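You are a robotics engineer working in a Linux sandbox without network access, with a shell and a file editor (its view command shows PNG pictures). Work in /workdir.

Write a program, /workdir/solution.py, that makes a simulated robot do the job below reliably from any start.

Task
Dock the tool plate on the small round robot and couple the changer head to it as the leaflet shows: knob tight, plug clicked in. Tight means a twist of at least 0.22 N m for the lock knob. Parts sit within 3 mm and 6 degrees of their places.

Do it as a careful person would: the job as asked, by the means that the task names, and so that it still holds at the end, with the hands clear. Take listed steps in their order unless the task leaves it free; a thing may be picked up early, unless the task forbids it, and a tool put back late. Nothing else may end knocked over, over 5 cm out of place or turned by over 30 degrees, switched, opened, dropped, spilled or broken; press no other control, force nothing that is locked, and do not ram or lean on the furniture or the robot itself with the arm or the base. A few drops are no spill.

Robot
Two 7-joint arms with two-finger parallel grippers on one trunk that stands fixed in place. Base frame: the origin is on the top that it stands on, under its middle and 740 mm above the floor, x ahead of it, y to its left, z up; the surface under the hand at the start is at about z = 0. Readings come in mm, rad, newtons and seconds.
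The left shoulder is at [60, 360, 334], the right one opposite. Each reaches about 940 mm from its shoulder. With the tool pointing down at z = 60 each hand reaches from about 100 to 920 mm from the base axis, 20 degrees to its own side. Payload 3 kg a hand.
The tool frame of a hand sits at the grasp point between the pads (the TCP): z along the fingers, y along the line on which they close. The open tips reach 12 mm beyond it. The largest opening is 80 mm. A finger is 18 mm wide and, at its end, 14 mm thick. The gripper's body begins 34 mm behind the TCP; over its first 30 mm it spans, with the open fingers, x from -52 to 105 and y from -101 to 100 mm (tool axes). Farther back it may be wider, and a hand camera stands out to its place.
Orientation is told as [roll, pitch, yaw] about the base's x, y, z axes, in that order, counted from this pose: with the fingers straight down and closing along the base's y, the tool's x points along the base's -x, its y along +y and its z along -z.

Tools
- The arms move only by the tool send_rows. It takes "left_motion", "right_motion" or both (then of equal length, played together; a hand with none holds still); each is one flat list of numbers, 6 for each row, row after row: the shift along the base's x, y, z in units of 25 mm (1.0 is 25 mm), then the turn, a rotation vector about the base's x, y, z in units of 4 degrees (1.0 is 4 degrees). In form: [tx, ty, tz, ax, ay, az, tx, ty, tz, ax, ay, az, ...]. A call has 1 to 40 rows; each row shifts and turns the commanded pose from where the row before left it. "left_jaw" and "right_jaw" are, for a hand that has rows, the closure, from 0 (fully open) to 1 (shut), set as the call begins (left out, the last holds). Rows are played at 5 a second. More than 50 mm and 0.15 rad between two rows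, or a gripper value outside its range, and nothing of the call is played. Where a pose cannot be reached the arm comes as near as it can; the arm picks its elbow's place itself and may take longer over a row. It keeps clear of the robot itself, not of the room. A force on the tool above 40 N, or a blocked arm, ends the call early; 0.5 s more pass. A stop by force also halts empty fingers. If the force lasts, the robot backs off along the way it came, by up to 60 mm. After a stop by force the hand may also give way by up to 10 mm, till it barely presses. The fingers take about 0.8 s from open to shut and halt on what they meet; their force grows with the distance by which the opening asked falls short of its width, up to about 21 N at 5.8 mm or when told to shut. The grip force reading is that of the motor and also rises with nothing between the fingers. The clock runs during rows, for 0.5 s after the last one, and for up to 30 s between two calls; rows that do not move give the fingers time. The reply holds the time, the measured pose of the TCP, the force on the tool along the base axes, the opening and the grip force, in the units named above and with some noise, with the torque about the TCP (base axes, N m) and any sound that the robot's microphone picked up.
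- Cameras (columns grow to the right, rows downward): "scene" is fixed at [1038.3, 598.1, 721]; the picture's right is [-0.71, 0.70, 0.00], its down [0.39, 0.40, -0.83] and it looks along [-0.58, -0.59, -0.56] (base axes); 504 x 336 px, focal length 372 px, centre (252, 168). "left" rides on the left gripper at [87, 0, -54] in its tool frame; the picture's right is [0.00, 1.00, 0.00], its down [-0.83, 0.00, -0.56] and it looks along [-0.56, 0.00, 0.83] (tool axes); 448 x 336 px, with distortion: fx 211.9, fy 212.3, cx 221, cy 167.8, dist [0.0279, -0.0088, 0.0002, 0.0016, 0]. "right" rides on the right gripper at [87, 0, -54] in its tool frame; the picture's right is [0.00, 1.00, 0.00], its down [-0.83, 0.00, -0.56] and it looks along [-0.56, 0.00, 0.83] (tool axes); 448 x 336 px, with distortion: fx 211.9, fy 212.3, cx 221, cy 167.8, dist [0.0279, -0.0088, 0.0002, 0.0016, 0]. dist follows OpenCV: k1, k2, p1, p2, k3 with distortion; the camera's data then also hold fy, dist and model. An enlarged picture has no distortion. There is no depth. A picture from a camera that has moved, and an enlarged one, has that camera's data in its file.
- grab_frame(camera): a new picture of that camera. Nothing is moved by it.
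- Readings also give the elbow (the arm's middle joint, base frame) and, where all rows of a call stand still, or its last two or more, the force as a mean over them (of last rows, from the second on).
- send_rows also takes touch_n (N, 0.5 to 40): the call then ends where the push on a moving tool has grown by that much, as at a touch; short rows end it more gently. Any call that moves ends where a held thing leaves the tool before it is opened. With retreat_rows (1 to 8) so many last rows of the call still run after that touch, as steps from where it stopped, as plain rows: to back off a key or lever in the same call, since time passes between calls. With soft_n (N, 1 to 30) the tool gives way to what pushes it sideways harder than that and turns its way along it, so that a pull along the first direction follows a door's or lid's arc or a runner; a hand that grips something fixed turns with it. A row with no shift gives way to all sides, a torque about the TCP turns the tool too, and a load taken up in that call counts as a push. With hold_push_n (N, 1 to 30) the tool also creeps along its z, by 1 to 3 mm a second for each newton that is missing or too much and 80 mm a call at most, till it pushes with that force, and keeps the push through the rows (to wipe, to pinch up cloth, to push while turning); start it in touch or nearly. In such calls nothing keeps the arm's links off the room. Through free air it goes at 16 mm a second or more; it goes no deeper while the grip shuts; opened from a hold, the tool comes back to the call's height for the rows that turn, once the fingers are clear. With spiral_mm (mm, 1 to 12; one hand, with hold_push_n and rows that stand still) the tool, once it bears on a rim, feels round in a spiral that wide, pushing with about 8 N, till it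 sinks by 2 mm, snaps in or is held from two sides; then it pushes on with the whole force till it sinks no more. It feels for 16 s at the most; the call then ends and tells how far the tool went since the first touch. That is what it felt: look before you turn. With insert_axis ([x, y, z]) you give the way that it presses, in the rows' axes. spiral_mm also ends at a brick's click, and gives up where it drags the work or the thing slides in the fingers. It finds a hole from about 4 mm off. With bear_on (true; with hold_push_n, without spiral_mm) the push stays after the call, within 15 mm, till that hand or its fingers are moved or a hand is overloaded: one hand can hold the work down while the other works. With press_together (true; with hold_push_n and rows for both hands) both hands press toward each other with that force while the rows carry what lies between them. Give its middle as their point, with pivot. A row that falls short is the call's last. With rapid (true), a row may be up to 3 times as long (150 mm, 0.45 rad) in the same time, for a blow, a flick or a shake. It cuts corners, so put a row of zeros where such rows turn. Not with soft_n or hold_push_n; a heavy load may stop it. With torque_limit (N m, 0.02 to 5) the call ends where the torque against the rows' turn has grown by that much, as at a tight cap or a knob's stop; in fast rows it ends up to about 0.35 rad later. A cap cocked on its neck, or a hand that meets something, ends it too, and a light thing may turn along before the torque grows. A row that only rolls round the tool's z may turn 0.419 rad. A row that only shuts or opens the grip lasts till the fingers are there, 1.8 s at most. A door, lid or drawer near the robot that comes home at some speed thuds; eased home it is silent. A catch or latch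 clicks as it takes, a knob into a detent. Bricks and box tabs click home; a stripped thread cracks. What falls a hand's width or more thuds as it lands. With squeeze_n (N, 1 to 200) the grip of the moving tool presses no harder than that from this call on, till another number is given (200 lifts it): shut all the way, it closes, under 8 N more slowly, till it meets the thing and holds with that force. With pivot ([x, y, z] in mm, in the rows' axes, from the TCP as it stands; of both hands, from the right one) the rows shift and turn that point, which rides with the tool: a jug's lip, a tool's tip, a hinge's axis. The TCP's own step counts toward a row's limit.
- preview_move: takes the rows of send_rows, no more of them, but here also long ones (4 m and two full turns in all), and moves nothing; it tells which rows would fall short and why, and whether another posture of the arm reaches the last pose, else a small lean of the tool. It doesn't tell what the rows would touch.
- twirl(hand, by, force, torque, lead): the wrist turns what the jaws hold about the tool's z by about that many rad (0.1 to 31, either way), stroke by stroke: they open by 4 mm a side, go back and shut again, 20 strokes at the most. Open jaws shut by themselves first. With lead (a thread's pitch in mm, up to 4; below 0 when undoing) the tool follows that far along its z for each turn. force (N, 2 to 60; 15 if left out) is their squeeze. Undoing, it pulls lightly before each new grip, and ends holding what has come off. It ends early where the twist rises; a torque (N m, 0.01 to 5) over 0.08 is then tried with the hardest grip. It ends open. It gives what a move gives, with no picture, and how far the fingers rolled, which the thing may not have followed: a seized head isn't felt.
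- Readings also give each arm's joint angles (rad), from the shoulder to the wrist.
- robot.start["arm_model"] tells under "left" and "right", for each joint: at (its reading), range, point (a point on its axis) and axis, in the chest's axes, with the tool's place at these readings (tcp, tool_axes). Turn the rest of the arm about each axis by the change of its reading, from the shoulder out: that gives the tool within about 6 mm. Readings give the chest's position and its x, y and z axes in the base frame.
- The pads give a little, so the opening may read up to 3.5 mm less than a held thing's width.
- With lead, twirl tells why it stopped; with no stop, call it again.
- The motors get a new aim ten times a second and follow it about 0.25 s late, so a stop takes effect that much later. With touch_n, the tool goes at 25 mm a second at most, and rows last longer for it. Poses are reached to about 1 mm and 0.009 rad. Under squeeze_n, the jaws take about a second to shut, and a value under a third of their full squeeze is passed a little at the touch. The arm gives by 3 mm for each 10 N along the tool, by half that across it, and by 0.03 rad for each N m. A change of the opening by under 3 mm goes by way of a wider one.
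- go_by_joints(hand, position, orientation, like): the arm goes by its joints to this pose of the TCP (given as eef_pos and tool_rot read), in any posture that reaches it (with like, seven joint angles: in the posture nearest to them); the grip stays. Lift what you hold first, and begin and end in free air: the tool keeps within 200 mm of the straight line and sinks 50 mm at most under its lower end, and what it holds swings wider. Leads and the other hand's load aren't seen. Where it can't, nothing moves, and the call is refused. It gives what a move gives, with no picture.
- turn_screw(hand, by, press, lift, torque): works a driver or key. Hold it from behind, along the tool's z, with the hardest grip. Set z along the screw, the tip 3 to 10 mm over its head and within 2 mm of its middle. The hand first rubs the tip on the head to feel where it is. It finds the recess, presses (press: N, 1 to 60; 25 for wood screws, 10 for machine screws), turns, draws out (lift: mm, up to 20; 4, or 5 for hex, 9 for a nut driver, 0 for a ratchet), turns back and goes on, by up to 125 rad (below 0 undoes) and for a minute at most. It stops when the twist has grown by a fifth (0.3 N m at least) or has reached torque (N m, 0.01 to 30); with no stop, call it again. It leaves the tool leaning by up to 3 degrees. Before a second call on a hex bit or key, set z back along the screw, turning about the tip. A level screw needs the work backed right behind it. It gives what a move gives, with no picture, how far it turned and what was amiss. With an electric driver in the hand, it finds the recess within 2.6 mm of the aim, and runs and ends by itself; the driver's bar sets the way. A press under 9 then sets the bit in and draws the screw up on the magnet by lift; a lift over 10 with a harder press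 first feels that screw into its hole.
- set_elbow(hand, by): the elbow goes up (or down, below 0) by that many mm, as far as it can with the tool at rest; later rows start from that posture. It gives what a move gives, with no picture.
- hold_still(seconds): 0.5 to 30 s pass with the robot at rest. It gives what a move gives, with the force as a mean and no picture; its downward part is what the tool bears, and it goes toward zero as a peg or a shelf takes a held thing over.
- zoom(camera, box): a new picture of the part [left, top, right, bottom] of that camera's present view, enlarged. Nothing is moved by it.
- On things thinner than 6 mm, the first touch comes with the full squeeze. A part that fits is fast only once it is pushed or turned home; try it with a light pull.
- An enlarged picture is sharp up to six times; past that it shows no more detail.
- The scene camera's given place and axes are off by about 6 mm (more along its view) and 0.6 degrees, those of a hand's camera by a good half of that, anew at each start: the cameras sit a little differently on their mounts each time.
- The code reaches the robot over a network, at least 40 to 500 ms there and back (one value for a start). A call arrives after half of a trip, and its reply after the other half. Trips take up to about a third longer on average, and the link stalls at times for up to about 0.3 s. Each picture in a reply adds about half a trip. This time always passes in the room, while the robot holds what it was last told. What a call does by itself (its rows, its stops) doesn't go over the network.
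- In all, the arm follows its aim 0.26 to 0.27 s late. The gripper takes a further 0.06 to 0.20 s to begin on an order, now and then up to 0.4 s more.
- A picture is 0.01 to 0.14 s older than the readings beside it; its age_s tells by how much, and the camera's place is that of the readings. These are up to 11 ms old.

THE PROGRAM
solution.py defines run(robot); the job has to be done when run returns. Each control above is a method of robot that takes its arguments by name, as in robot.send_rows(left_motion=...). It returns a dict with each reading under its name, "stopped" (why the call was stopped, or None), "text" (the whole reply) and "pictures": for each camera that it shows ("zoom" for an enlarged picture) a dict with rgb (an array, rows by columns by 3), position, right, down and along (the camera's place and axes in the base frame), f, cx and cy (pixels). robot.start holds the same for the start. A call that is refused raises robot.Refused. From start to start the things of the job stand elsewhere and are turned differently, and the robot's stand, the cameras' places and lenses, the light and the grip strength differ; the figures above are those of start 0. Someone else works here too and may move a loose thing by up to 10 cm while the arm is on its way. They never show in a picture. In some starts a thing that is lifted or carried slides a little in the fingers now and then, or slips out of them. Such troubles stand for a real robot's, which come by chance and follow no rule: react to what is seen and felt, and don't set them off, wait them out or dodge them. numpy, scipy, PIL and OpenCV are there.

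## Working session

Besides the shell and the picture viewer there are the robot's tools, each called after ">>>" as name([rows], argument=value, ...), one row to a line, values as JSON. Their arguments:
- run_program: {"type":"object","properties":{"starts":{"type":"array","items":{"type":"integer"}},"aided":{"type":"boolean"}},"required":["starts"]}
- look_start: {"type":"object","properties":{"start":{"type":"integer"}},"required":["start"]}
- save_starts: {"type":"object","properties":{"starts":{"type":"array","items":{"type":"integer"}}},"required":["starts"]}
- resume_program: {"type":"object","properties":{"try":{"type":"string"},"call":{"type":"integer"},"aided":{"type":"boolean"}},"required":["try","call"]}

Start 0 reads:
time_s: 0.0
left_eef_pos: [545.5, 198.4, 285.6]
left_tool_rot: [0.0, 0.0, 0.0]
left_force: [-0.3, 0.1, 0.3]
left_ft_torque: [0.01, -0.02, 0.02]
left_gripper_width: 80.1
left_grasp_force: 0.1
left_joint angles: [0.227, -0.054, 0.094, 2.258, 0.007, 0.935, 0.318]
left_elbow: [121.2, 337.9, 654.2]
right_eef_pos: [499.3, -331.6, 302.8]
right_tool_rot: [0.0, 0.0, 0.0]
right_force: [0.7, -0.3, 0.3]
right_ft_torque: [0.0, 0.01, 0.0]
right_gripper_width: 80.0
right_grasp_force: 0.1
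right_joint angles: [-0.005, -0.29, 0.068, 2.464, 0.023, 0.965, 0.047]
right_elbow: [49.7, -354.6, 660.5]
chest position: [-0.1, -0.0, 334.0]
chest axes: [[1.0, 0.0, 0.0], [0.0, 1.0, 0.0], [0.0, 0.0, 1.0]]
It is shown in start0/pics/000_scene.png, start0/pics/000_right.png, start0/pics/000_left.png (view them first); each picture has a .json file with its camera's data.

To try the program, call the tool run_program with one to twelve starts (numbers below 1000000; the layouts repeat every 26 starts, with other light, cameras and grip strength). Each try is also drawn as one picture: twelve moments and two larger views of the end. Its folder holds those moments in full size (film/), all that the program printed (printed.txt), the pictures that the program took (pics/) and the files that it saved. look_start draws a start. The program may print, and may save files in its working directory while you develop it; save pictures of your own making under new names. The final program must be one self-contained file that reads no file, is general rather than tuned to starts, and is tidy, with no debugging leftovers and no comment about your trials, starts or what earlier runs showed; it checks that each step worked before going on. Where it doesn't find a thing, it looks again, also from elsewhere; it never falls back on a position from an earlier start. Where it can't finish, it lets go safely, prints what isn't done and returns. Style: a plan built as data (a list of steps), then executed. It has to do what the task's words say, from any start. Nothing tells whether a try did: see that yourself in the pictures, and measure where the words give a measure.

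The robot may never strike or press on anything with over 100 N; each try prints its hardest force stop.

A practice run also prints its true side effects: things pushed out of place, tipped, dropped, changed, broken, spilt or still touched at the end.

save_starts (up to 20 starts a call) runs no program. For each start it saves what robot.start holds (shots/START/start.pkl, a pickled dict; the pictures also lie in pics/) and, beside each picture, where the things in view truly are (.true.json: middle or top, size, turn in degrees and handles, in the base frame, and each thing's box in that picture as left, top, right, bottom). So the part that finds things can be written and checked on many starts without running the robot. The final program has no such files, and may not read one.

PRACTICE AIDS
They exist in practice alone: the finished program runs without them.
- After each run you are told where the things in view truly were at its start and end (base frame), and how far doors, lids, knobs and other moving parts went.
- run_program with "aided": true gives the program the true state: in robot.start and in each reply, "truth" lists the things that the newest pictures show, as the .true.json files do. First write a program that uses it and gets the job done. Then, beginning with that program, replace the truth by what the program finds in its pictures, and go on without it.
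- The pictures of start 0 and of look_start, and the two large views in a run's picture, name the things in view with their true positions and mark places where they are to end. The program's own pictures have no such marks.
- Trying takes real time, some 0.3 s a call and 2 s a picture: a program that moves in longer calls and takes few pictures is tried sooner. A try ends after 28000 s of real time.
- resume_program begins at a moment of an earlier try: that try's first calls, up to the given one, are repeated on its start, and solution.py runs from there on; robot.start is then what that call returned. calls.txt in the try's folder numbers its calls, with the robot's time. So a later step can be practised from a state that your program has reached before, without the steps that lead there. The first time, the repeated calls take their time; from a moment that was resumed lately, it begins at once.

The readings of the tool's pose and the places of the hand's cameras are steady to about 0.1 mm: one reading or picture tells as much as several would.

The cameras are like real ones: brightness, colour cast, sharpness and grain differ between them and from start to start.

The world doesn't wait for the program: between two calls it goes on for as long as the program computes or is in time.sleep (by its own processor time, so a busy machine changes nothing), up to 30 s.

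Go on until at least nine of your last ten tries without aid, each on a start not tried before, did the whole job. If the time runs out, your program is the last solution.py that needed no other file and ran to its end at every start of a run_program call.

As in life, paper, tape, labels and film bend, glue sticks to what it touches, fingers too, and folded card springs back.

```bash
cd /workdir; ls -laR . | head -50; for f in start0/pics/*.json; do echo $f; cat $f; echo; done; nproc; python3 -c "import cv2, numpy, scipy; print(cv2.__version__, numpy.__version__, scipy.__version__)"
```

```text
.:
total 16
drwxr-xr-x  4 agent agent 4096 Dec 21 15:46 .
drwxr-xr-x 22 root  root  4096 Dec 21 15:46 ..
drwxr-xr-x  2 agent agent 4096 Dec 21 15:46 pics
drwxr-xr-x  3 agent agent 4096 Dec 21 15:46 start0

./pics:
total 8
drwxr-xr-x 2 agent agent 4096 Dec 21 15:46 .
drwxr-xr-x 4 agent agent 4096 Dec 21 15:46 ..

./start0:
total 12
drwxr-xr-x 3 agent agent 4096 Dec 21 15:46 .
drwxr-xr-x 4 agent agent 4096 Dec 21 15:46 ..
drwxr-xr-x 2 agent agent 4096 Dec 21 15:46 pics

./start0/pics:
total 596
drwxr-xr-x 2 agent agent   4096 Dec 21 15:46 .
drwxr-xr-x 3 agent agent   4096 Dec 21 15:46 ..
-rw-r--r-- 1 agent agent    270 Jan  1  1970 000_left.json
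-rw-r--r-- 1 agent agent 171778 Jan  1  1970 000_left.png
-rw-r--r-- 1 agent agent    272 Jan  1  1970 000_right.json
-rw-r--r-- 1 agent agent 188654 Jan  1  1970 000_right.png
-rw-r--r-- 1 agent agent    196 Jan  1  1970 000_scene.json
-rw-r--r-- 1 agent agent 223552 Jan  1  1970 000_scene.png
start0/pics/000_left.json
{"position": [459.0, 197.5, 338.8], "right": [0.0015, 1.0, -0.0017], "down": [0.827, -0.0003, 0.5622], "along": [0.5622, -0.0022, -0.827], "f": 211.9, "cx": 221.0, "cy": 167.8, "fy": 212.3, "dist": [0.0279, -0.0088, 0.0002, 0.0016, 0], "model": "radial", "age_s": 0.016}
start0/pics/000_right.json
{"position": [412.8, -331.3, 356.2], "right": [0.0011, 1.0, -0.0019], "down": [0.8273, 0.0002, 0.5616], "along": [0.5616, -0.0021, -0.8273], "f": 211.9, "cx": 221.0, "cy": 167.8, "fy": 212.3, "dist": [0.0279, -0.0088, 0.0002, 0.0016, 0], "model": "radial", "age_s": 0.031}
start0/pics/000_scene.json
{"position": [1038.3, 598.1, 721.0], "right": [-0.7128, 0.7014, 0.0], "down": [0.3913, 0.3977, -0.8299], "along": [-0.5821, -0.5916, -0.5579], "f": 372.5, "cx": 252.0, "cy": 168.0, "age_s": 0.119}
2
4.12.0 2.3.5 1.16.1
```

View /workdir/start0/pics/000_scene.png

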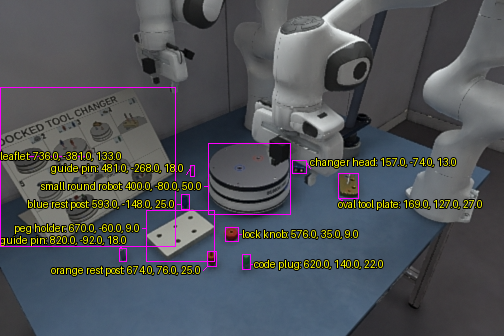

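View /workdir/start0/pics/000_right.png

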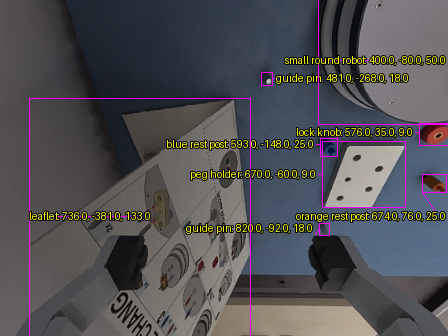

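View /workdir/start0/pics/000_left.png

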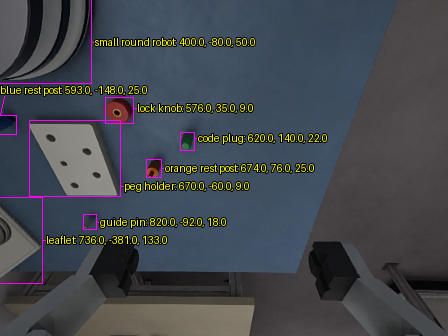

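>>> save_starts(starts=[0,1,2,3,4,5,6,7,8,9,10,11,12,13,14,15,16,17,18,19])

```text
shots/0: start.pkl, pics/000_scene.true.json, pics/000_right.true.json, pics/000_left.true.json
shots/1: start.pkl, pics/000_scene.true.json, pics/000_right.true.json, pics/000_left.true.json
shots/2: start.pkl, pics/000_scene.true.json, pics/000_right.true.json, pics/000_left.true.json
shots/3: start.pkl, pics/000_scene.true.json, pics/000_right.true.json, pics/000_left.true.json
shots/4: start.pkl, pics/000_scene.true.json, pics/000_right.true.json, pics/000_left.true.json
shots/5: start.pkl, pics/000_scene.true.json, pics/000_right.true.json, pics/000_left.true.json
shots/6: start.pkl, pics/000_scene.true.json, pics/000_right.true.json, pics/000_left.true.json
shots/7: start.pkl, pics/000_scene.true.json, pics/000_right.true.json, pics/000_left.true.json
shots/8: start.pkl, pics/000_scene.true.json, pics/000_right.true.json, pics/000_left.true.json
shots/9: start.pkl, pics/000_scene.true.json, pics/000_right.true.json, pics/000_left.true.json
shots/10: start.pkl, pics/000_scene.true.json, pics/000_right.true.json, pics/000_left.true.json
shots/11: start.pkl, pics/000_scene.true.json, pics/000_right.true.json, pics/000_left.true.json
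shots/12: start.pkl, pics/000_scene.true.json, pics/000_right.true.json, pics/000_left.true.json
shots/13: start.pkl, pics/000_scene.true.json, pics/000_right.true.json, pics/000_left.true.json
shots/14: start.pkl, pics/000_scene.true.json, pics/000_right.true.json, pics/000_left.true.json
shots/15: start.pkl, pics/000_scene.true.json, pics/000_right.true.json, pics/000_left.true.json
shots/16: start.pkl, pics/000_scene.true.json, pics/000_right.true.json, pics/000_left.true.json
shots/17: start.pkl, pics/000_scene.true.json, pics/000_right.true.json, pics/000_left.true.json
shots/18: start.pkl, pics/000_scene.true.json, pics/000_right.true.json, pics/000_left.true.json
shots/19: start.pkl, pics/000_scene.true.json, pics/000_right.true.json, pics/000_left.true.json
```

```bash
cd /workdir; cat > solution.py <<'EOF'
import pickle
def run(robot):
    print({k:(v if k!='pictures' else list(v)) for k,v in robot.start.items()})
    r = robot.zoom(camera="scene", box=[0,85,180,250])
    print(r['text'], r.keys())
    r = robot.zoom(camera="scene", box=[0,100,90,180])
    r = robot.zoom(camera="scene", box=[80,85,170,165])
    r = robot.zoom(camera="scene", box=[0,170,90,250])
    r = robot.zoom(camera="scene", box=[80,140,180,220])
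    r = robot.zoom(camera="scene", box=[200,135,310,220])
    r = robot.zoom(camera="scene", box=[280,145,370,205])
    r = robot.zoom(camera="scene", box=[110,190,260,280])
EOF
```

```text
(no output)
```

>>> run_program(starts=[0], aided=true)

```text
start 0: the program ran to its end; ended at 2 s after 8 calls; force stops 0; side effects: none; picture: runs/002_start0/film.png
truly, at the start (base frame, mm): blue rest post middle [593.0, -148.0, 25.0], turned 31.0 degrees; orange rest post middle [674.0, 76.0, 25.0], turned -37.0 degrees; oval tool plate middle [169.0, 127.0, 27.0], turned 38.0 degrees; guide pin middle [820.0, -92.0, 18.0], turned -58.0 degrees; guide pin middle [481.0, -268.0, 18.0], turned 168.0 degrees; changer head middle [157.0, -74.0, 13.0], turned -146.0 degrees; lock knob middle [576.0, 35.0, 9.0], turned -46.0 degrees; code plug middle [620.0, 140.0, 22.0], turned -117.0 degrees; leaflet middle [736.0, -381.0, 133.0], turned -172.0 degrees; small round robot middle [400.0, -80.0, 50.0], turned -180.0 degrees; peg holder middle [670.0, -60.0, 9.0], turned -180.0 degrees
truly, at the end (base frame, mm): blue rest post middle [593.0, -148.0, 25.0], turned 31.0 degrees; orange rest post middle [674.0, 76.0, 25.0], turned -37.0 degrees; oval tool plate middle [169.0, 127.0, 27.0], turned 38.0 degrees; guide pin middle [820.0, -92.0, 18.0], turned -58.0 degrees; guide pin middle [481.0, -268.0, 18.0], turned 168.0 degrees; changer head middle [157.0, -74.0, 13.0], turned -146.0 degrees; lock knob middle [576.0, 35.0, 9.0], turned -46.0 degrees; code plug middle [620.0, 140.0, 22.0], turned -117.0 degrees; leaflet middle [736.0, -381.0, 133.0], turned -172.0 degrees; small round robot middle [400.0, -80.0, 50.0], turned -180.0 degrees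; peg holder middle [670.0, -60.0, 9.0], turned -180.0 degrees
 head', 'centre': [157.0, -74.0, 13.0], 'size': [168.0, 54.0, 26.0], 'yaw': -146.0, 'tilt': 0, 'foot_top_z': [0.0, 26.0]}, {'name': 'lock knob', 'centre': [576.0, 35.0, 9.0], 'size': [36.0, 36.0, 18.0], 'yaw': -46.0, 'tilt': 0, 'foot_top_z': [0.0, 18.0]}, {'name': 'code plug', 'centre': [620.0, 140.0, 22.0], 'size': [18.0, 18.0, 43.0], 'yaw': -117.0, 'tilt': 0, 'foot_top_z': [0.0, 43.0]}, {'name': 'leaflet', 'centre': [736.0, -381.0, 133.0], 'size': [420.0, 193.0, 265.0], 'yaw': -172.0, 'tilt': 0, 'foot_top_z': [0.0, 265.0]}, {'name': 'small round robot', 'centre': [400.0, -80.0, 50.0], 'size': [252.0, 252.0, 100.0], 'yaw': -180.0, 'tilt': 0, 'foot_top_z': [0.0, 100.0]}, {'name': 'peg holder', 'centre': [670.0, -60.0, 9.0], 'size': [150.0, 100.0, 18.0], 'yaw': -180.0, 'tilt': 0, 'foot_top_z': [0.0, 18.0]}], 'pictures': ['scene', 'right', 'left'], 'arm_model': {'left': {'at': [0.22707, -0.05358, 0.09355, 2.25915, 0.00611, 0.93585, 0.31678], 'range': [[-2.86234, 2.86234], [-1.72788, 1.72788], [-2.86234, 2.86234], [0.10472, 3.03687], [-2.86234, 2.86234], [-0.57596, 3.12414], [-3.64774, 2.07694]], 'point': [[60.0, 360.0, 0.0], [60.0, 360.0, 0.0], [43.5, 363.8, 315.6], [121.7, 337.8, 320.0], [461.8, 225.7, 158.6], [461.8, 225.7, 158.6], [545.4, 198.3, 51.6]], 'axis': [[0.0, 0.0, -1.0], [0.2252, 0.9743, 0.0], [0.0521, -0.0121, -0.9986], [0.3151, 0.949, 0.005], [-0.765, 0.2509, 0.5932], [0.3117, 0.9502, 0.0], [0.0, 0.0, 1.0]], 'slides': [False, False, False, False, False, False, False], 'tcp': [545.4, 198.3, -48.4], 'tool_axes': [[-1.0, 0.0001, 0.0], [0.0001, 1.0, 0.0], [0.0, 0.0, -1.0]]}, 'right': {'at': [-0.00524, -0.28885, 0.06789, 2.46423, 0.02356, 0.96569, 0.04643], 'range': [[-2.86234, 2.86234], [-1.72788, 1.72788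], [-2.86234, 2.86234], [0.10472, 3.03687], [-2.86234, 2.86234], [-0.57596, 3.12414], [-3.64774, 2.07694]], 'point': [[60.0, -360.0, 0.0], [60.0, -360.0, 0.0], [-30.0, -359.5, 302.9], [48.9, -354.3, 326.4], [411.2, -335.6, 175.8], [411.2, -335.6, 175.8], [499.1, -331.5, 68.8]], 'axis': [[0.0, 0.0, 1.0], [0.0053, 1.0, 0.0], [-0.2849, 0.0015, 0.9586], [-0.0597, 0.998, -0.0193], [0.8216, 0.0382, -0.5688], [-0.0464, 0.9989, 0.0], [0.0, 0.0, -1.0]], 'slides': [False, False, False, False, False, False, False], 'tcp': [499.1, -331.5, -31.2], 'tool_axes': [[-1.0, 0.0, 0.0], [0.0, 1.0, 0.0], [0.0, 0.0, -1.0]]}}}
2.04 times; it has an f, cx and cy of its own dict_keys(['stopped', 'text', '2.04 times; it has an f, cx and cy of its own', 'truth', 'pictures'])
```

```bash
cd /workdir; ls -R runs/002_start0 shots/0; cat runs/002_start0/printed.txt | cut -c1-2500; cat shots/0/pics/000_scene.true.json; cat runs/002_start0/calls.txt
```

```text
runs/002_start0:
calls.txt
film
film.png
pics
printed.txt
solution.py

runs/002_start0/film:
00_0s.png
01_0s.png
02_0s.png
03_0s.png
04_0s.png
05_0s.png
06_2s.png
07_2s.png
08_2s.png
09_2s.png
10_2s.png
11_2s.png

runs/002_start0/pics:
000_left.json
000_left.png
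000_right.json
000_right.png
000_scene.json
000_scene.png
001_zoom.json
001_zoom.png
002_zoom.json
002_zoom.png
003_zoom.json
003_zoom.png
004_zoom.json
004_zoom.png
005_zoom.json
005_zoom.png
006_zoom.json
006_zoom.png
007_zoom.json
007_zoom.png
008_zoom.json
008_zoom.png

shots/0:
pics
start.pkl

shots/0/pics:
000_left.json
000_left.png
000_left.true.json
000_right.json
000_right.png
000_right.true.json
000_scene.json
000_scene.png
000_scene.true.json
{'stopped': None, 'text': 'time_s: 0.0\nleft_eef_pos: [545.5, 198.4, 285.6]\nleft_tool_rot: [0.0, 0.0, 0.0]\nleft_force: [-0.3, 0.1, 0.3]\nleft_ft_torque: [0.01, -0.02, 0.02]\nleft_gripper_width: 80.1\nleft_grasp_force: 0.1\nleft_joint angles: [0.227, -0.054, 0.094, 2.258, 0.007, 0.935, 0.318]\nleft_elbow: [121.2, 337.9, 654.2]\nright_eef_pos: [499.3, -331.6, 302.8]\nright_tool_rot: [0.0, 0.0, 0.0]\nright_force: [0.7, -0.3, 0.3]\nright_ft_torque: [0.0, 0.01, 0.0]\nright_gripper_width: 80.0\nright_grasp_force: 0.1\nright_joint angles: [-0.005, -0.29, 0.068, 2.464, 0.023, 0.965, 0.047]\nright_elbow: [49.7, -354.6, 660.5]\nchest position: [-0.1, -0.0, 334.0]\nchest axes: [[1.0, 0.0, 0.0], [0.0, 1.0, 0.0], [0.0, 0.0, 1.0]]', 'time_s': 0.0, 'left_eef_pos': [545.5, 198.4, 285.6], 'left_tool_rot': [0.0, 0.0, 0.0], 'left_force': [-0.3, 0.1, 0.3], 'left_ft_torque': [0.01, -0.02, 0.02], 'left_gripper_width': 80.1, 'left_grasp_force': 0.1, 'left_joint angles': [0.227, -0.054, 0.094, 2.258, 0.007, 0.935, 0.318], 'left_elbow': [121.2, 337.9, 654.2], 'right_eef_pos': [499.3, -331.6, 302.8], 'right_tool_rot': [0.0, 0.0, 0.0], 'right_force': [0.7, -0.3, 0.3], 'right_ft_torque': [0.0, 0.01, 0.0], 'right_gripper_width': 80.0, 'right_grasp_force': 0.1, 'right_joint angles': [-0.005, -0.29, 0.068, 2.464, 0.023, 0.965, 0.047], 'right_elbow':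 [49.7, -354.6, 660.5], 'chest position': [-0.1, -0.0, 334.0], 'chest axes': [[1.0, 0.0, 0.0], [0.0, 1.0, 0.0], [0.0, 0.0, 1.0]], 'truth': [{'name': 'blue rest post', 'centre': [593.0, -148.0, 25.0], 'size': [20.0, 20.0, 49.0], 'yaw': 31.0, 'tilt': 0, 'foot_top_z': [0.0, 49.0]}, {'name': 'orange rest post', 'centre': [674.0, 76.0, 25.0], 'size': [20.0, 20.0, 49.0], 'yaw': -37.0, 'tilt': 0, 'foot_top_z': [0.0, 49.0]}, {'name': 'oval tool plate', 'centre': [169.0, 127.0, 27.0], 'size': [104.0, 54.0, 54.0], 'yaw': 38.0, 'tilt': 0, 'foot_top_z': [0.0, 54.0]}, {'name': 'guide pin', 'centre': [820.0, -92.0, 18.0], 'size': [12.0, 12.0, 36.0], 'yaw': -58.0, 'tilt': 0, 'foot_top_z': [0.0, 36.0]}, {'name': 'guide pin', 'centre': [481.0, -268.0, 18.0], 'size': [12.0, 12.0, 36.0], 'yaw': 168.0, 'tilt': 0, 'foot_top_z': [0.0, 36.0]}, {'name': 'changer head', 'centre': [157.0, -74.0, 13.0], 'size': [168.0, 54.0, 26.0], 'yaw': -146.0, 'tilt': 0, 'foot_top_z': [0.0, 26.0]}, {'name': 'lock knob', 'centre': [576.0, 35.0, 9.0], 'size': [36.0, 36.0, 18.0], 'yaw': -46.0, 'tilt': 0, 'foot_top_z': [0.0, 18.0]}, {'name': 'code plug', 'centre': [620.0, 140.0, 22.0]
2.04 times; it has an f, cx and cy of its own dict_keys(['stopped', 'text', '2.04 times; it has an f, cx and cy of its own', 'truth', 'pictures'])
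{"time_s": 0.0, "things": [{"name": "blue rest post", "centre": [593.0, -148.0, 25.0], "size": [20.0, 20.0, 49.0], "yaw": 31.0, "tilt": 0, "foot_top_z": [0.0, 49.0], "box": [181, 194, 189, 209]}, {"name": "orange rest post", "centre": [674.0, 76.0, 25.0], "size": [20.0, 20.0, 49.0], "yaw": -37.0, "tilt": 0, "foot_top_z": [0.0, 49.0], "box": [207, 251, 216, 266]}, {"name": "oval tool plate", "centre": [169.0, 127.0, 27.0], "size": [104.0, 54.0, 54.0], "yaw": 38.0, "tilt": 0, "foot_top_z": [0.0, 54.0], "box": [338, 173, 358, 198]}, {"name": "guide pin", "centre": [820.0, -92.0, 18.0], "size": [12.0, 12.0, 36.0], "yaw": -58.0, "tilt": 0, "foot_top_z": [0.0, 36.0], "box": [119, 248, 126, 261]}, {"name": "guide pin", "centre": [481.0, -268.0, 18.0], "size": [12.0, 12.0, 36.0], "yaw": 168.0, "tilt": 0, "foot_top_z": [0.0, 36.0], "box": [190, 165, 194, 176]}, {"name": "changer head", "centre": [157.0, -74.0, 13.0], "size": [168.0, 54.0, 26.0], "yaw": -146.0, "tilt": 0, "foot_top_z": [0.0, 26.0], "box": [292, 160, 306, 173]}, {"name": "lock knob", "centre": [576.0, 35.0, 9.0], "size": [36.0, 36.0, 18.0], "yaw": -46.0, "tilt": 0, "foot_top_z": [0.0, 18.0], "box": [225, 227, 238, 241]}, {"name": "code plug", "centre": [620.0, 140.0, 22.0], "size": [18.0, 18.0, 43.0], "yaw": -117.0, "tilt": 0, "foot_top_z": [0.0, 43.0], "box": [242, 254, 250, 269]}, {"name": "leaflet", "centre": [736.0, -381.0, 133.0], "size": [420.0, 193.0, 265.0], "yaw": -172.0, "tilt": 0, "foot_top_z": [0.0, 265.0], "box": [0, 87, 175, 246]}, {"name": "small round robot", "centre": [400.0, -80.0, 50.0], "size": [252.0, 252.0, 100.0], "yaw": -180.0, "tilt": 0, "foot_top_z": [0.0, 100.0], "box": [208, 143, 290, 214]}, {"name": "peg holder", "centre": [670.0, -60.0, 9.0], "size": [150.0, 100.0, 18.0], "yaw": -180.0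, "tilt": 0, "foot_top_z": [0.0, 18.0], "box": [146, 210, 214, 261]}]}1 0.1 s zoom
2 0.4 s zoom
3 0.7 s zoom
4 1.0 s zoom
5 1.2 s zoom
6 1.6 s zoom
7 1.8 s zoom
8 2.1 s zoom
```

View /workdir/runs/002_start0/film.png

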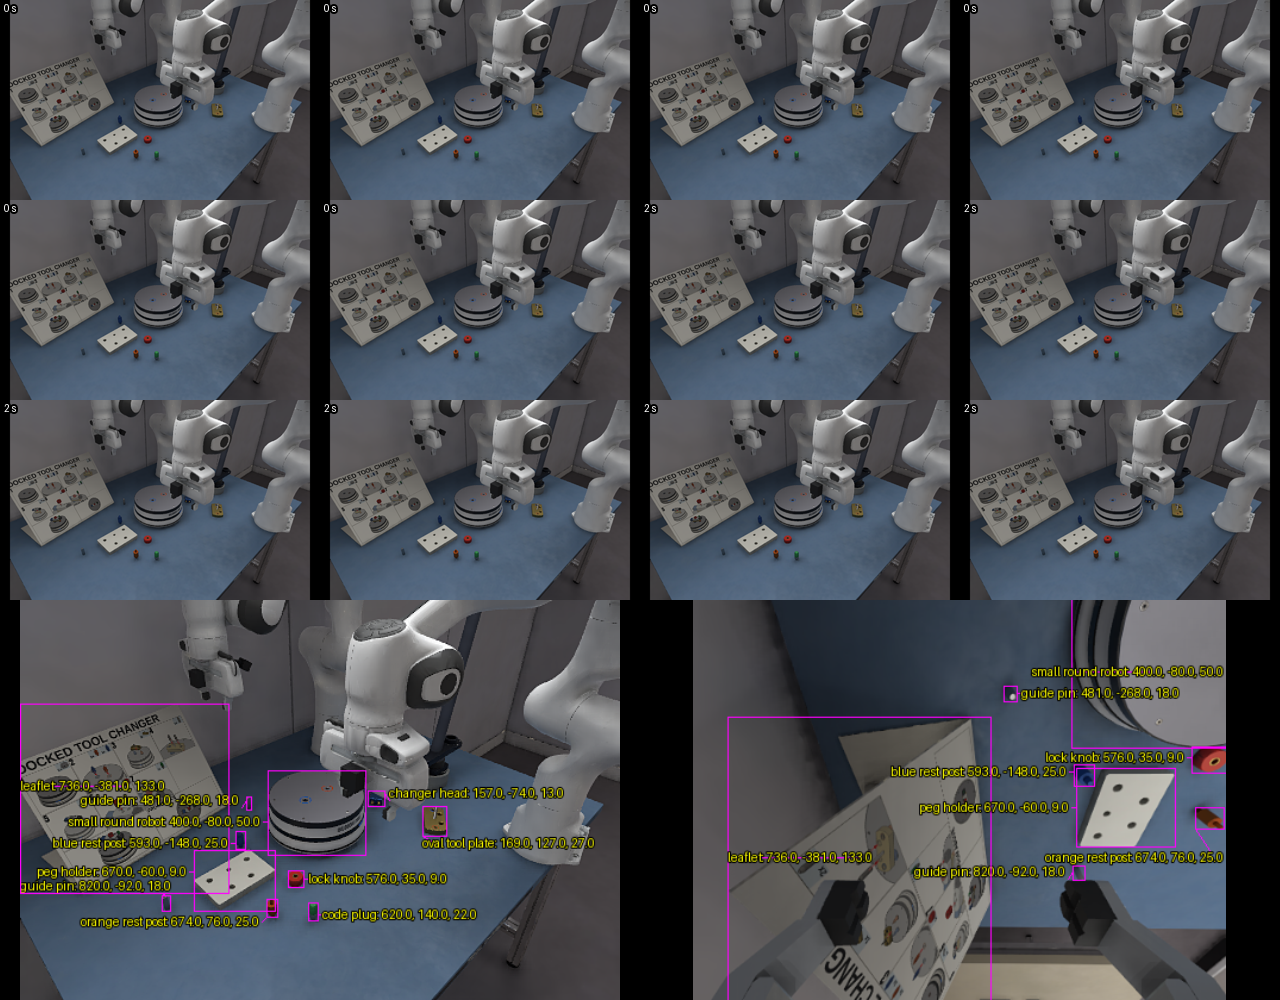

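```bash
cd /workdir; mkdir -p v; cat > mont.py <<'EOF'
import sys, cv2, numpy as np
def mont(files, out, cols=2, scale=1.0):
    ims=[cv2.imread(f) if isinstance(f,str) else f for f in files]
    ims=[cv2.resize(i,None,fx=scale,fy=scale,interpolation=cv2.INTER_CUBIC if scale>=1 else cv2.INTER_AREA) for i in ims]
    h=max(i.shape[0] for i in ims); w=max(i.shape[1] for i in ims)
    rows=(len(ims)+cols-1)//cols
    M=np.zeros((rows*h,cols*w,3),np.uint8)
    for k,i in enumerate(ims):
        r,c=divmod(k,cols); M[r*h:r*h+i.shape[0],c*w:c*w+i.shape[1]]=i
        if isinstance(files[k],str):
            cv2.putText(M,'/'.join(files[k].split('/')[-3:]).replace('pics/','')[-28:],(c*w+3,r*h+12),0,0.4,(0,255,255),1)
    cv2.imwrite(out,M)
if __name__=='__main__':
    mont(sys.argv[4:],sys.argv[1],int(sys.argv[2]),float(sys.argv[3]))
EOF
python3 mont.py v/a.png 2 1.6 runs/002_start0/pics/00[2-5]_zoom.png; python3 mont.py v/b.png 2 1.5 runs/002_start0/pics/00[1678]_zoom.png; cat runs/002_start0/pics/002_zoom.json; file runs/002_start0/pics/*zoom.png
```

```text
{"position": [1038.3, 598.1, 721.0], "right": [-0.7128, 0.7014, 0.0], "down": [0.3913, 0.3977, -0.8299], "along": [-0.5821, -0.5916, -0.5579], "f": 1564.4, "cx": 1058.4, "cy": 285.6, "age_s": 0.118}bash: file: command not found
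```

View /workdir/v/a.png

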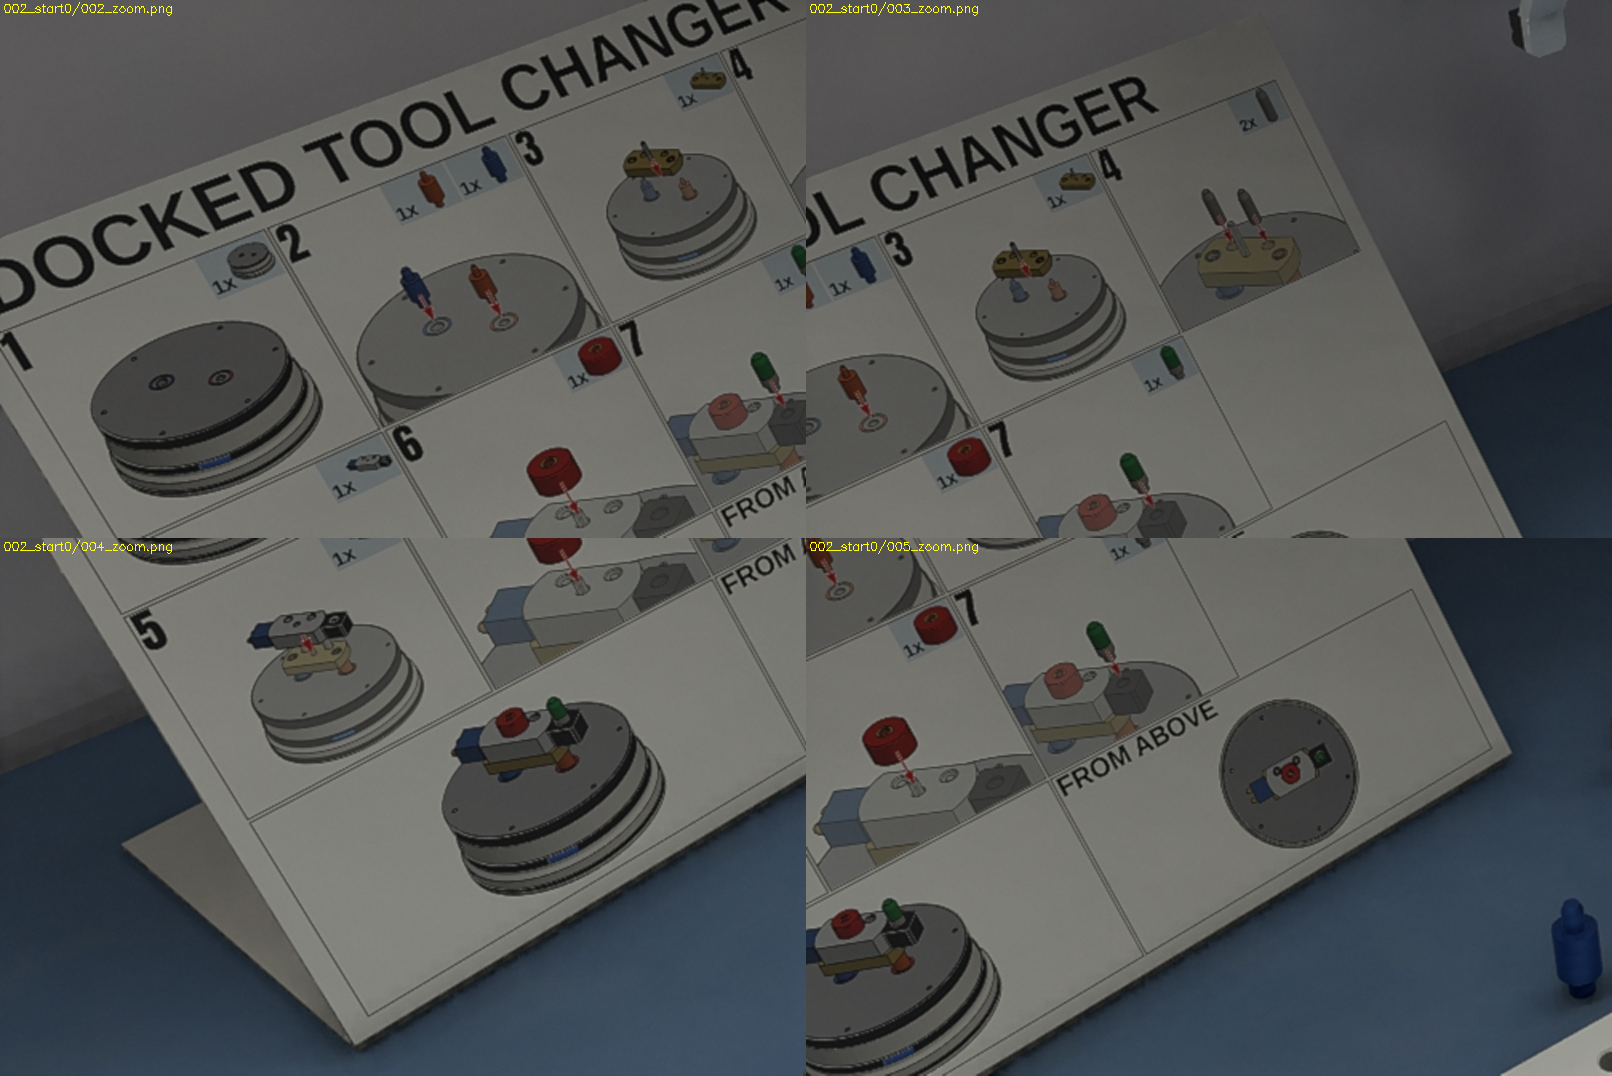

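View /workdir/v/b.png

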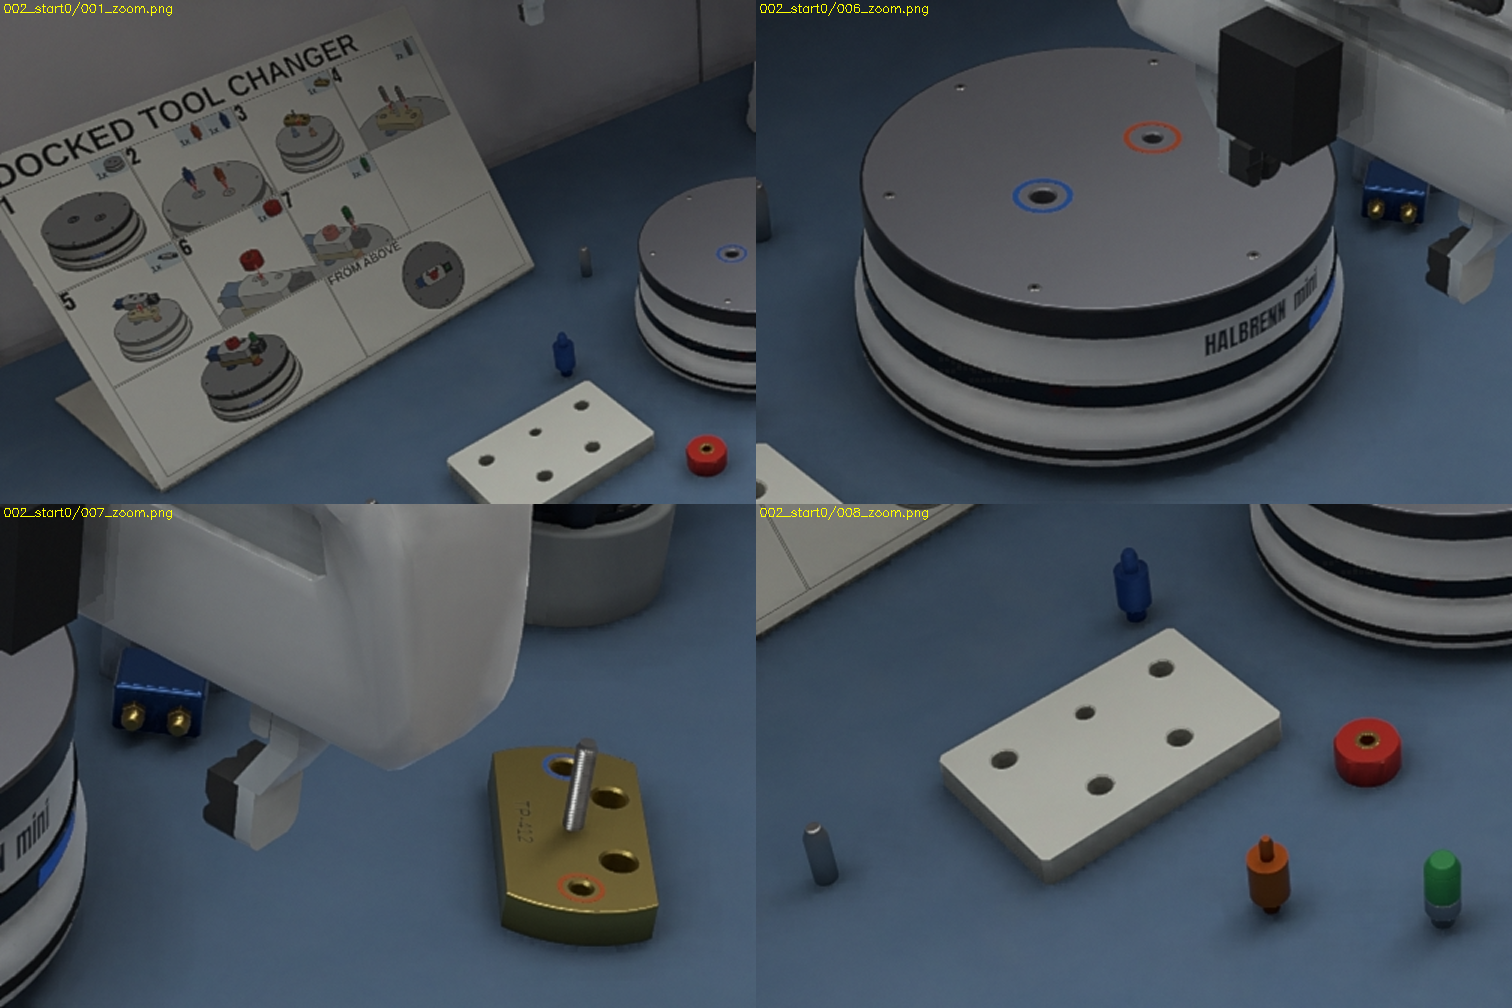

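```bash
cd /workdir; python3 mont.py v/a.png 4 0.95 $(for i in 0 1 2 3 4 5 6 7 8 9 10 11; do echo shots/$i/pics/000_scene.png; done); python3 mont.py v/b.png 4 0.95 $(for i in 12 13 14 15 16 17 18 19; do echo shots/$i/pics/000_scene.png; done)
python3 - <<'EOF'
import json,pickle
for s in range(20):
    d={}
    T=[]
    for c in ['scene','left','right']:
        for t in json.load(open(f'shots/{s}/pics/000_{c}.true.json'))['things']:
            k=(t['name'],tuple(t['centre']))
            d[k]=t
    st=pickle.load(open(f'shots/{s}/start.pkl','rb'))
    print('start',s,st['left_eef_pos'],st['right_eef_pos'],st['left_tool_rot'],st['chest position'],st['pictures']['scene']['position'])
    print('   '+'; '.join(f"{k[0].replace(' rest post','').replace('small round ','').replace('oval tool ','').replace('changer ','').replace('guide ','').replace('lock ','').replace('code ','')} {[int(x) for x in t['centre']]} {int(t['yaw'])}"+(f" T{t['tilt']}" if t['tilt'] else '') for k,t in sorted(d.items())))
    if s==0: sz0={k[0]:t['size'] for k,t in d.items()}
    for k,t in d.items():
        if sz0.get(k[0])!=t['size']: print('     size',k[0],t['size'])
EOF
```

```text
start 0 [545.5, 198.4, 285.6] [499.3, -331.6, 302.8] [0.0, 0.0, 0.0] [-0.1, -0.0, 334.0] [1038.3  598.1  721. ]
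   blue [593, -148, 25] 31; head [157, -74, 13] -146; plug [620, 140, 22] -117; pin [481, -268, 18] 168; pin [820, -92, 18] -58; leaflet [736, -381, 133] -172; knob [576, 35, 9] -46; orange [674, 76, 25] -37; plate [169, 127, 27] 38; peg holder [670, -60, 9] -180; robot [400, -80, 50] -180
start 1 [590.9, 220.0, 335.8] [573.3, -222.2, 356.7] [0.0, 0.0, 0.0] [0.1, -0.1, 334.0] [-120.1  247.5  918.3]
   blue [644, -184, 25] -22; head [173, -98, 13] 96; plug [722, -145, 22] 74; pin [566, -172, 18] 156; pin [723, -195, 18] -159; leaflet [580, -390, 133] 176; knob [584, 135, 9] -164; orange [423, 132, 25] -151; plate [304, 142, 27] 1; peg holder [670, -60, 9] -180; robot [400, -80, 50] -180
start 2 [533.6, 409.0, 373.1] [510.2, -113.9, 317.2] [0.0, 0.0, 0.0] [0.0, -0.0, 333.9] [241.9 913.2 761.8]
   blue [525, 357, 25] -151; head [575, -292, 13] -57; plug [551, 134, 22] -10; pin [343, 352, 18] 138; pin [498, 124, 18] 18; leaflet [715, 309, 133] -93; knob [144, 34, 9] 85; orange [241, 66, 25] -159; plate [348, -291, 27] -128; peg holder [410, 220, 9] -90; robot [430, -50, 50] -90
start 3 [586.5, 187.8, 304.5] [598.3, -266.4, 289.5] [0.0, 0.0, 0.0] [0.1, -0.1, 334.1] [1146.4  211.4  894.9]
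   blue [689, 96, 25] -78; head [269, -46, 13] 54; plug [620, 123, 22] -131; pin [757, -137, 18] -165; pin [776, 49, 18] -31; leaflet [741, -386, 133] -173; knob [672, -208, 9] 147; orange [754, -186, 25] -28; plate [507, 152, 27] -153; peg holder [770, -60, 9] -180; robot [500, -80, 50] -180
start 4 [485.3, 7.7, 298.2] [542.2, -417.1, 387.4] [0.0, 0.0, 0.0] [0.0, -0.1, 334.0] [228.  635.7 732.9]
   blue [499, -17, 25] -69; head [489, -487, 13] -37; plug [440, 59, 22] 35; pin [252, 43, 18] 161; pin [490, 146, 18] 177; leaflet [669, -50, 133] -103; knob [150, -192, 9] 64; orange [173, -120, 25] 177; plate [320, -400, 27] -75; peg holder [360, 70, 9] -90; robot [380, -200, 50] -90
start 5 [421.8, 368.2, 350.1] [558.2, -43.5, 366.5] [0.0, 0.0, 0.0] [0.1, 0.0, 333.9] [1133.1  217.2  881. ]
   blue [480, 115, 25] -114; head [116, -112, 13] -97; plug [682, -143, 22] -178; pin [527, 216, 18] 31; pin [572, -221, 18] -150; leaflet [579, -347, 133] -179; knob [425, 141, 9] -116; orange [819, -84, 25] 143; plate [272, 153, 27] 113; peg holder [670, -60, 9] -180; robot [400, -80, 50] -180
start 6 [586.2, 274.3, 345.7] [539.8, -286.5, 334.0] [0.0, 0.0, 0.0] [0.0, 0.0, 334.0] [1530.9  244.8 1074.4]
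   blue [528, 149, 25] 42; head [135, -28, 13] -49; plug [592, 24, 22] 24; pin [436, 181, 18] 73; pin [504, -251, 18] -110; leaflet [763, -359, 133] 171; knob [777, 31, 9] 134; orange [584, 134, 25] -162; plate [303, 128, 27] -48; peg holder [670, -60, 9] -180; robot [400, -80, 50] -180
start 7 [631.0, 18.6, 303.0] [383.2, -361.0, 341.8] [0.0, 0.0, 0.0] [0.2, 0.1, 334.1] [-597.7   79.5  681. ]
   blue [177, -196, 25] -54; head [571, -189, 13] -152; plug [99, -100, 22] 56; pin [45, -129, 18] 151; pin [76, 211, 18] -97; leaflet [476, 225, 133] -52; knob [23, 197, 9] -23; orange [406, 68, 25] 109; plate [269, -376, 27] 34; robot [339, -85, 50] -45
start 8 [649.0, 175.8, 385.8] [578.1, -365.9, 317.4] [0.0, 0.0, 0.0] [-0.0, 0.2, 334.1] [-70.1 244.7 826.9]
   blue [703, 49, 25] -175; head [241, 162, 13] -32; plug [515, 92, 22] 132; pin [585, -160, 18] -63; pin [607, 159, 18] 51; leaflet [645, -350, 133] 178; knob [808, -144, 9] -52; orange [652, 63, 25] -6; plate [155, -8, 27] -80; peg holder [670, -60, 9] -180; robot [400, -80, 50] -180
start 9 [549.6, 46.2, 359.5] [417.7, -360.2, 331.2] [0.0, 0.0, 0.0] [-0.0, -0.0, 334.0] [ -33.7  156.  1057.3]
   blue [523, 64, 25] 165; head [478, -333, 13] 23; plug [168, -8, 22] -176; pin [222, -43, 18] -55; pin [455, 58, 18] -93; leaflet [662, 45, 133] -88; knob [133, -187, 9] -165; orange [163, 193, 25] -150; plate [285, -369, 27] -168; peg holder [360, 170, 9] -90; robot [380, -100, 50] -90
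start 10 [494.0, 271.0, 364.0] [527.6, -202.4, 386.0] [0.0, 0.0, 0.0] [-0.1, 0.0, 334.1] [1440.5  254.3  658.3]
   blue [809, -159, 25] -92; head [486, -262, 13] -3; plug [818, 109, 22] -126; pin [642, 110, 18] 24; pin [910, -147, 18] -159; knob [704, 124, 9] 133; orange [757, -24, 25] 29; plate [345, 42, 27] -42; robot [600, -80, 50] -180
start 11 [606.8, -9.5, 349.2] [415.4, -488.3, 390.7] [0.0, 0.0, 0.0] [-0.1, -0.1, 334.0] [ 105.7 -857.8  740.8]
   head [540, -367, 13] 10; plug [537, 142, 22] -144; pin [174, 73, 18] 18; pin [255, -225, 18] -56; leaflet [706, 68, 133] -85; knob [266, -23, 9] -102; orange [132, -96, 25] -128; plate [285, -425, 27] -69; peg holder [410, 120, 9] -90; robot [430, -150, 50] -90
start 12 [462.7, 296.6, 386.7] [625.9, -247.6, 352.9] [0.0, 0.0, 0.0] [-0.1, 0.2, 334.1] [1144.4  243.8  993.2]
   blue [773, 25, 25] -95; head [151, -101, 13] -179; plug [651, -148, 22] 69; pin [572, 23, 18] -123; pin [604, 62, 18] 66; leaflet [778, -338, 133] 163; knob [267, 104, 9] 97; orange [324, 113, 25] -154; plate [442, 170, 27] 70; peg holder [670, -60, 9] -180; robot [400, -80, 50] -180
start 13 [618.1, 218.6, 364.0] [598.9, -220.2, 342.3] [0.0, 0.0, 0.0] [-0.0, -0.1, 334.0] [1096.3  296.5  915.3]
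   blue [556, -14, 25] 0; head [157, -105, 13] -119; plug [787, 86, 22] 109; pin [498, 140, 18] -92; pin [594, -136, 18] 52; leaflet [676, -363, 133] 173; knob [577, 166, 9] 1; orange [578, 32, 25] 127; peg holder [670, -60, 9] -180; robot [400, -80, 50] -180
start 14 [583.1, 232.1, 293.6] [476.2, -213.5, 315.4] [0.0, 0.0, 0.0] [0.1, 0.2, 333.9] [213.1 683.  838.2]
   blue [377, 295, 25] 43; head [541, -344, 13] -11; plug [559, 220, 22] 47; pin [320, 53, 18] -61; pin [493, 7, 18] -44; leaflet [744, 159, 133] -93; knob [251, -42, 9] 116; orange [592, 139, 25] 99; plate [206, -302, 27] 33; peg holder [410, 120, 9] -90; robot [430, -150, 50] -90
start 15 [472.3, 207.4, 312.3] [613.5, -162.3, 363.2] [0.0, 0.0, 0.0] [-0.1, -0.0, 334.1] [1230.8  346.8 1163.2]
   blue [749, 60, 25] 116; head [113, -143, 13] 101; plug [388, 157, 22] -146; pin [570, 34, 18] 120; pin [589, -149, 18] -121; leaflet [576, -334, 133] 177; knob [593, 133, 9] 143; orange [713, -142, 25] -151; plate [261, 131, 27] -3; peg holder [670, -60, 9] -180; robot [400, -80, 50] -180
start 16 [485.6, 204.3, 352.0] [639.8, -276.8, 341.4] [0.0, 0.0, 0.0] [-0.1, 0.0, 334.1] [1092.8  492.7  777.2]
   blue [662, -162, 25] -71; head [191, -86, 13] 92; plug [606, 72, 22] 91; pin [562, -159, 18] -177; pin [580, 226, 18] 3; leaflet [602, -378, 133] -179; knob [589, -223, 9] -97; orange [566, -28, 25] -170; plate [497, 158, 27] -18; peg holder [670, -60, 9] -180; robot [400, -80, 50] -180
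start 17 [491.2, 267.1, 295.0] [655.4, -181.8, 379.5] [0.0, 0.0, 0.0] [-0.1, -0.1, 333.9] [1157.1  437.4  730.1]
   blue [624, 54, 25] 17; head [208, -66, 13] -42; plug [608, -95, 22] 14; pin [596, 96, 18] 73; pin [782, -222, 18] 0; leaflet [597, -383, 133] 178; knob [554, 146, 9] -53; orange [785, 29, 25] 55; plate [312, 203, 27] -8; peg holder [720, -60, 9] -180; robot [450, -80, 50] -180
start 18 [577.0, 14.9, 368.1] [473.5, -476.5, 307.2] [0.0, 0.0, 0.0] [0.0, -0.0, 334.1] [-100.8  226.   928.9]
   blue [484, -12, 25] 79; head [559, -414, 13] 88; plug [239, 52, 22] 166; pin [258, -22, 18] 18; pin [447, 19, 18] 46; leaflet [626, -67, 133] -92; knob [184, -26, 9] -102; orange [477, 57, 25] -31; plate [297, -418, 27] 95; peg holder [360, 70, 9] -90; robot [380, -200, 50] -90
start 19 [596.7, 182.8, 371.2] [446.6, -337.4, 310.5] [0.0, 0.0, 0.0] [0.0, -0.1, 334.1] [-125.6  205.8  955.3]
   blue [493, 38, 25] -92; head [571, -404, 13] 94; plug [482, 243, 22] 159; pin [273, -39, 18] 103; pin [288, 19, 18] 147; leaflet [718, 43, 133] -80; knob [273, 84, 9] 81; orange [338, 36, 25] -80; plate [340, -366, 27] 76; peg holder [410, 120, 9] -90; robot [430, -150, 50] -90
```

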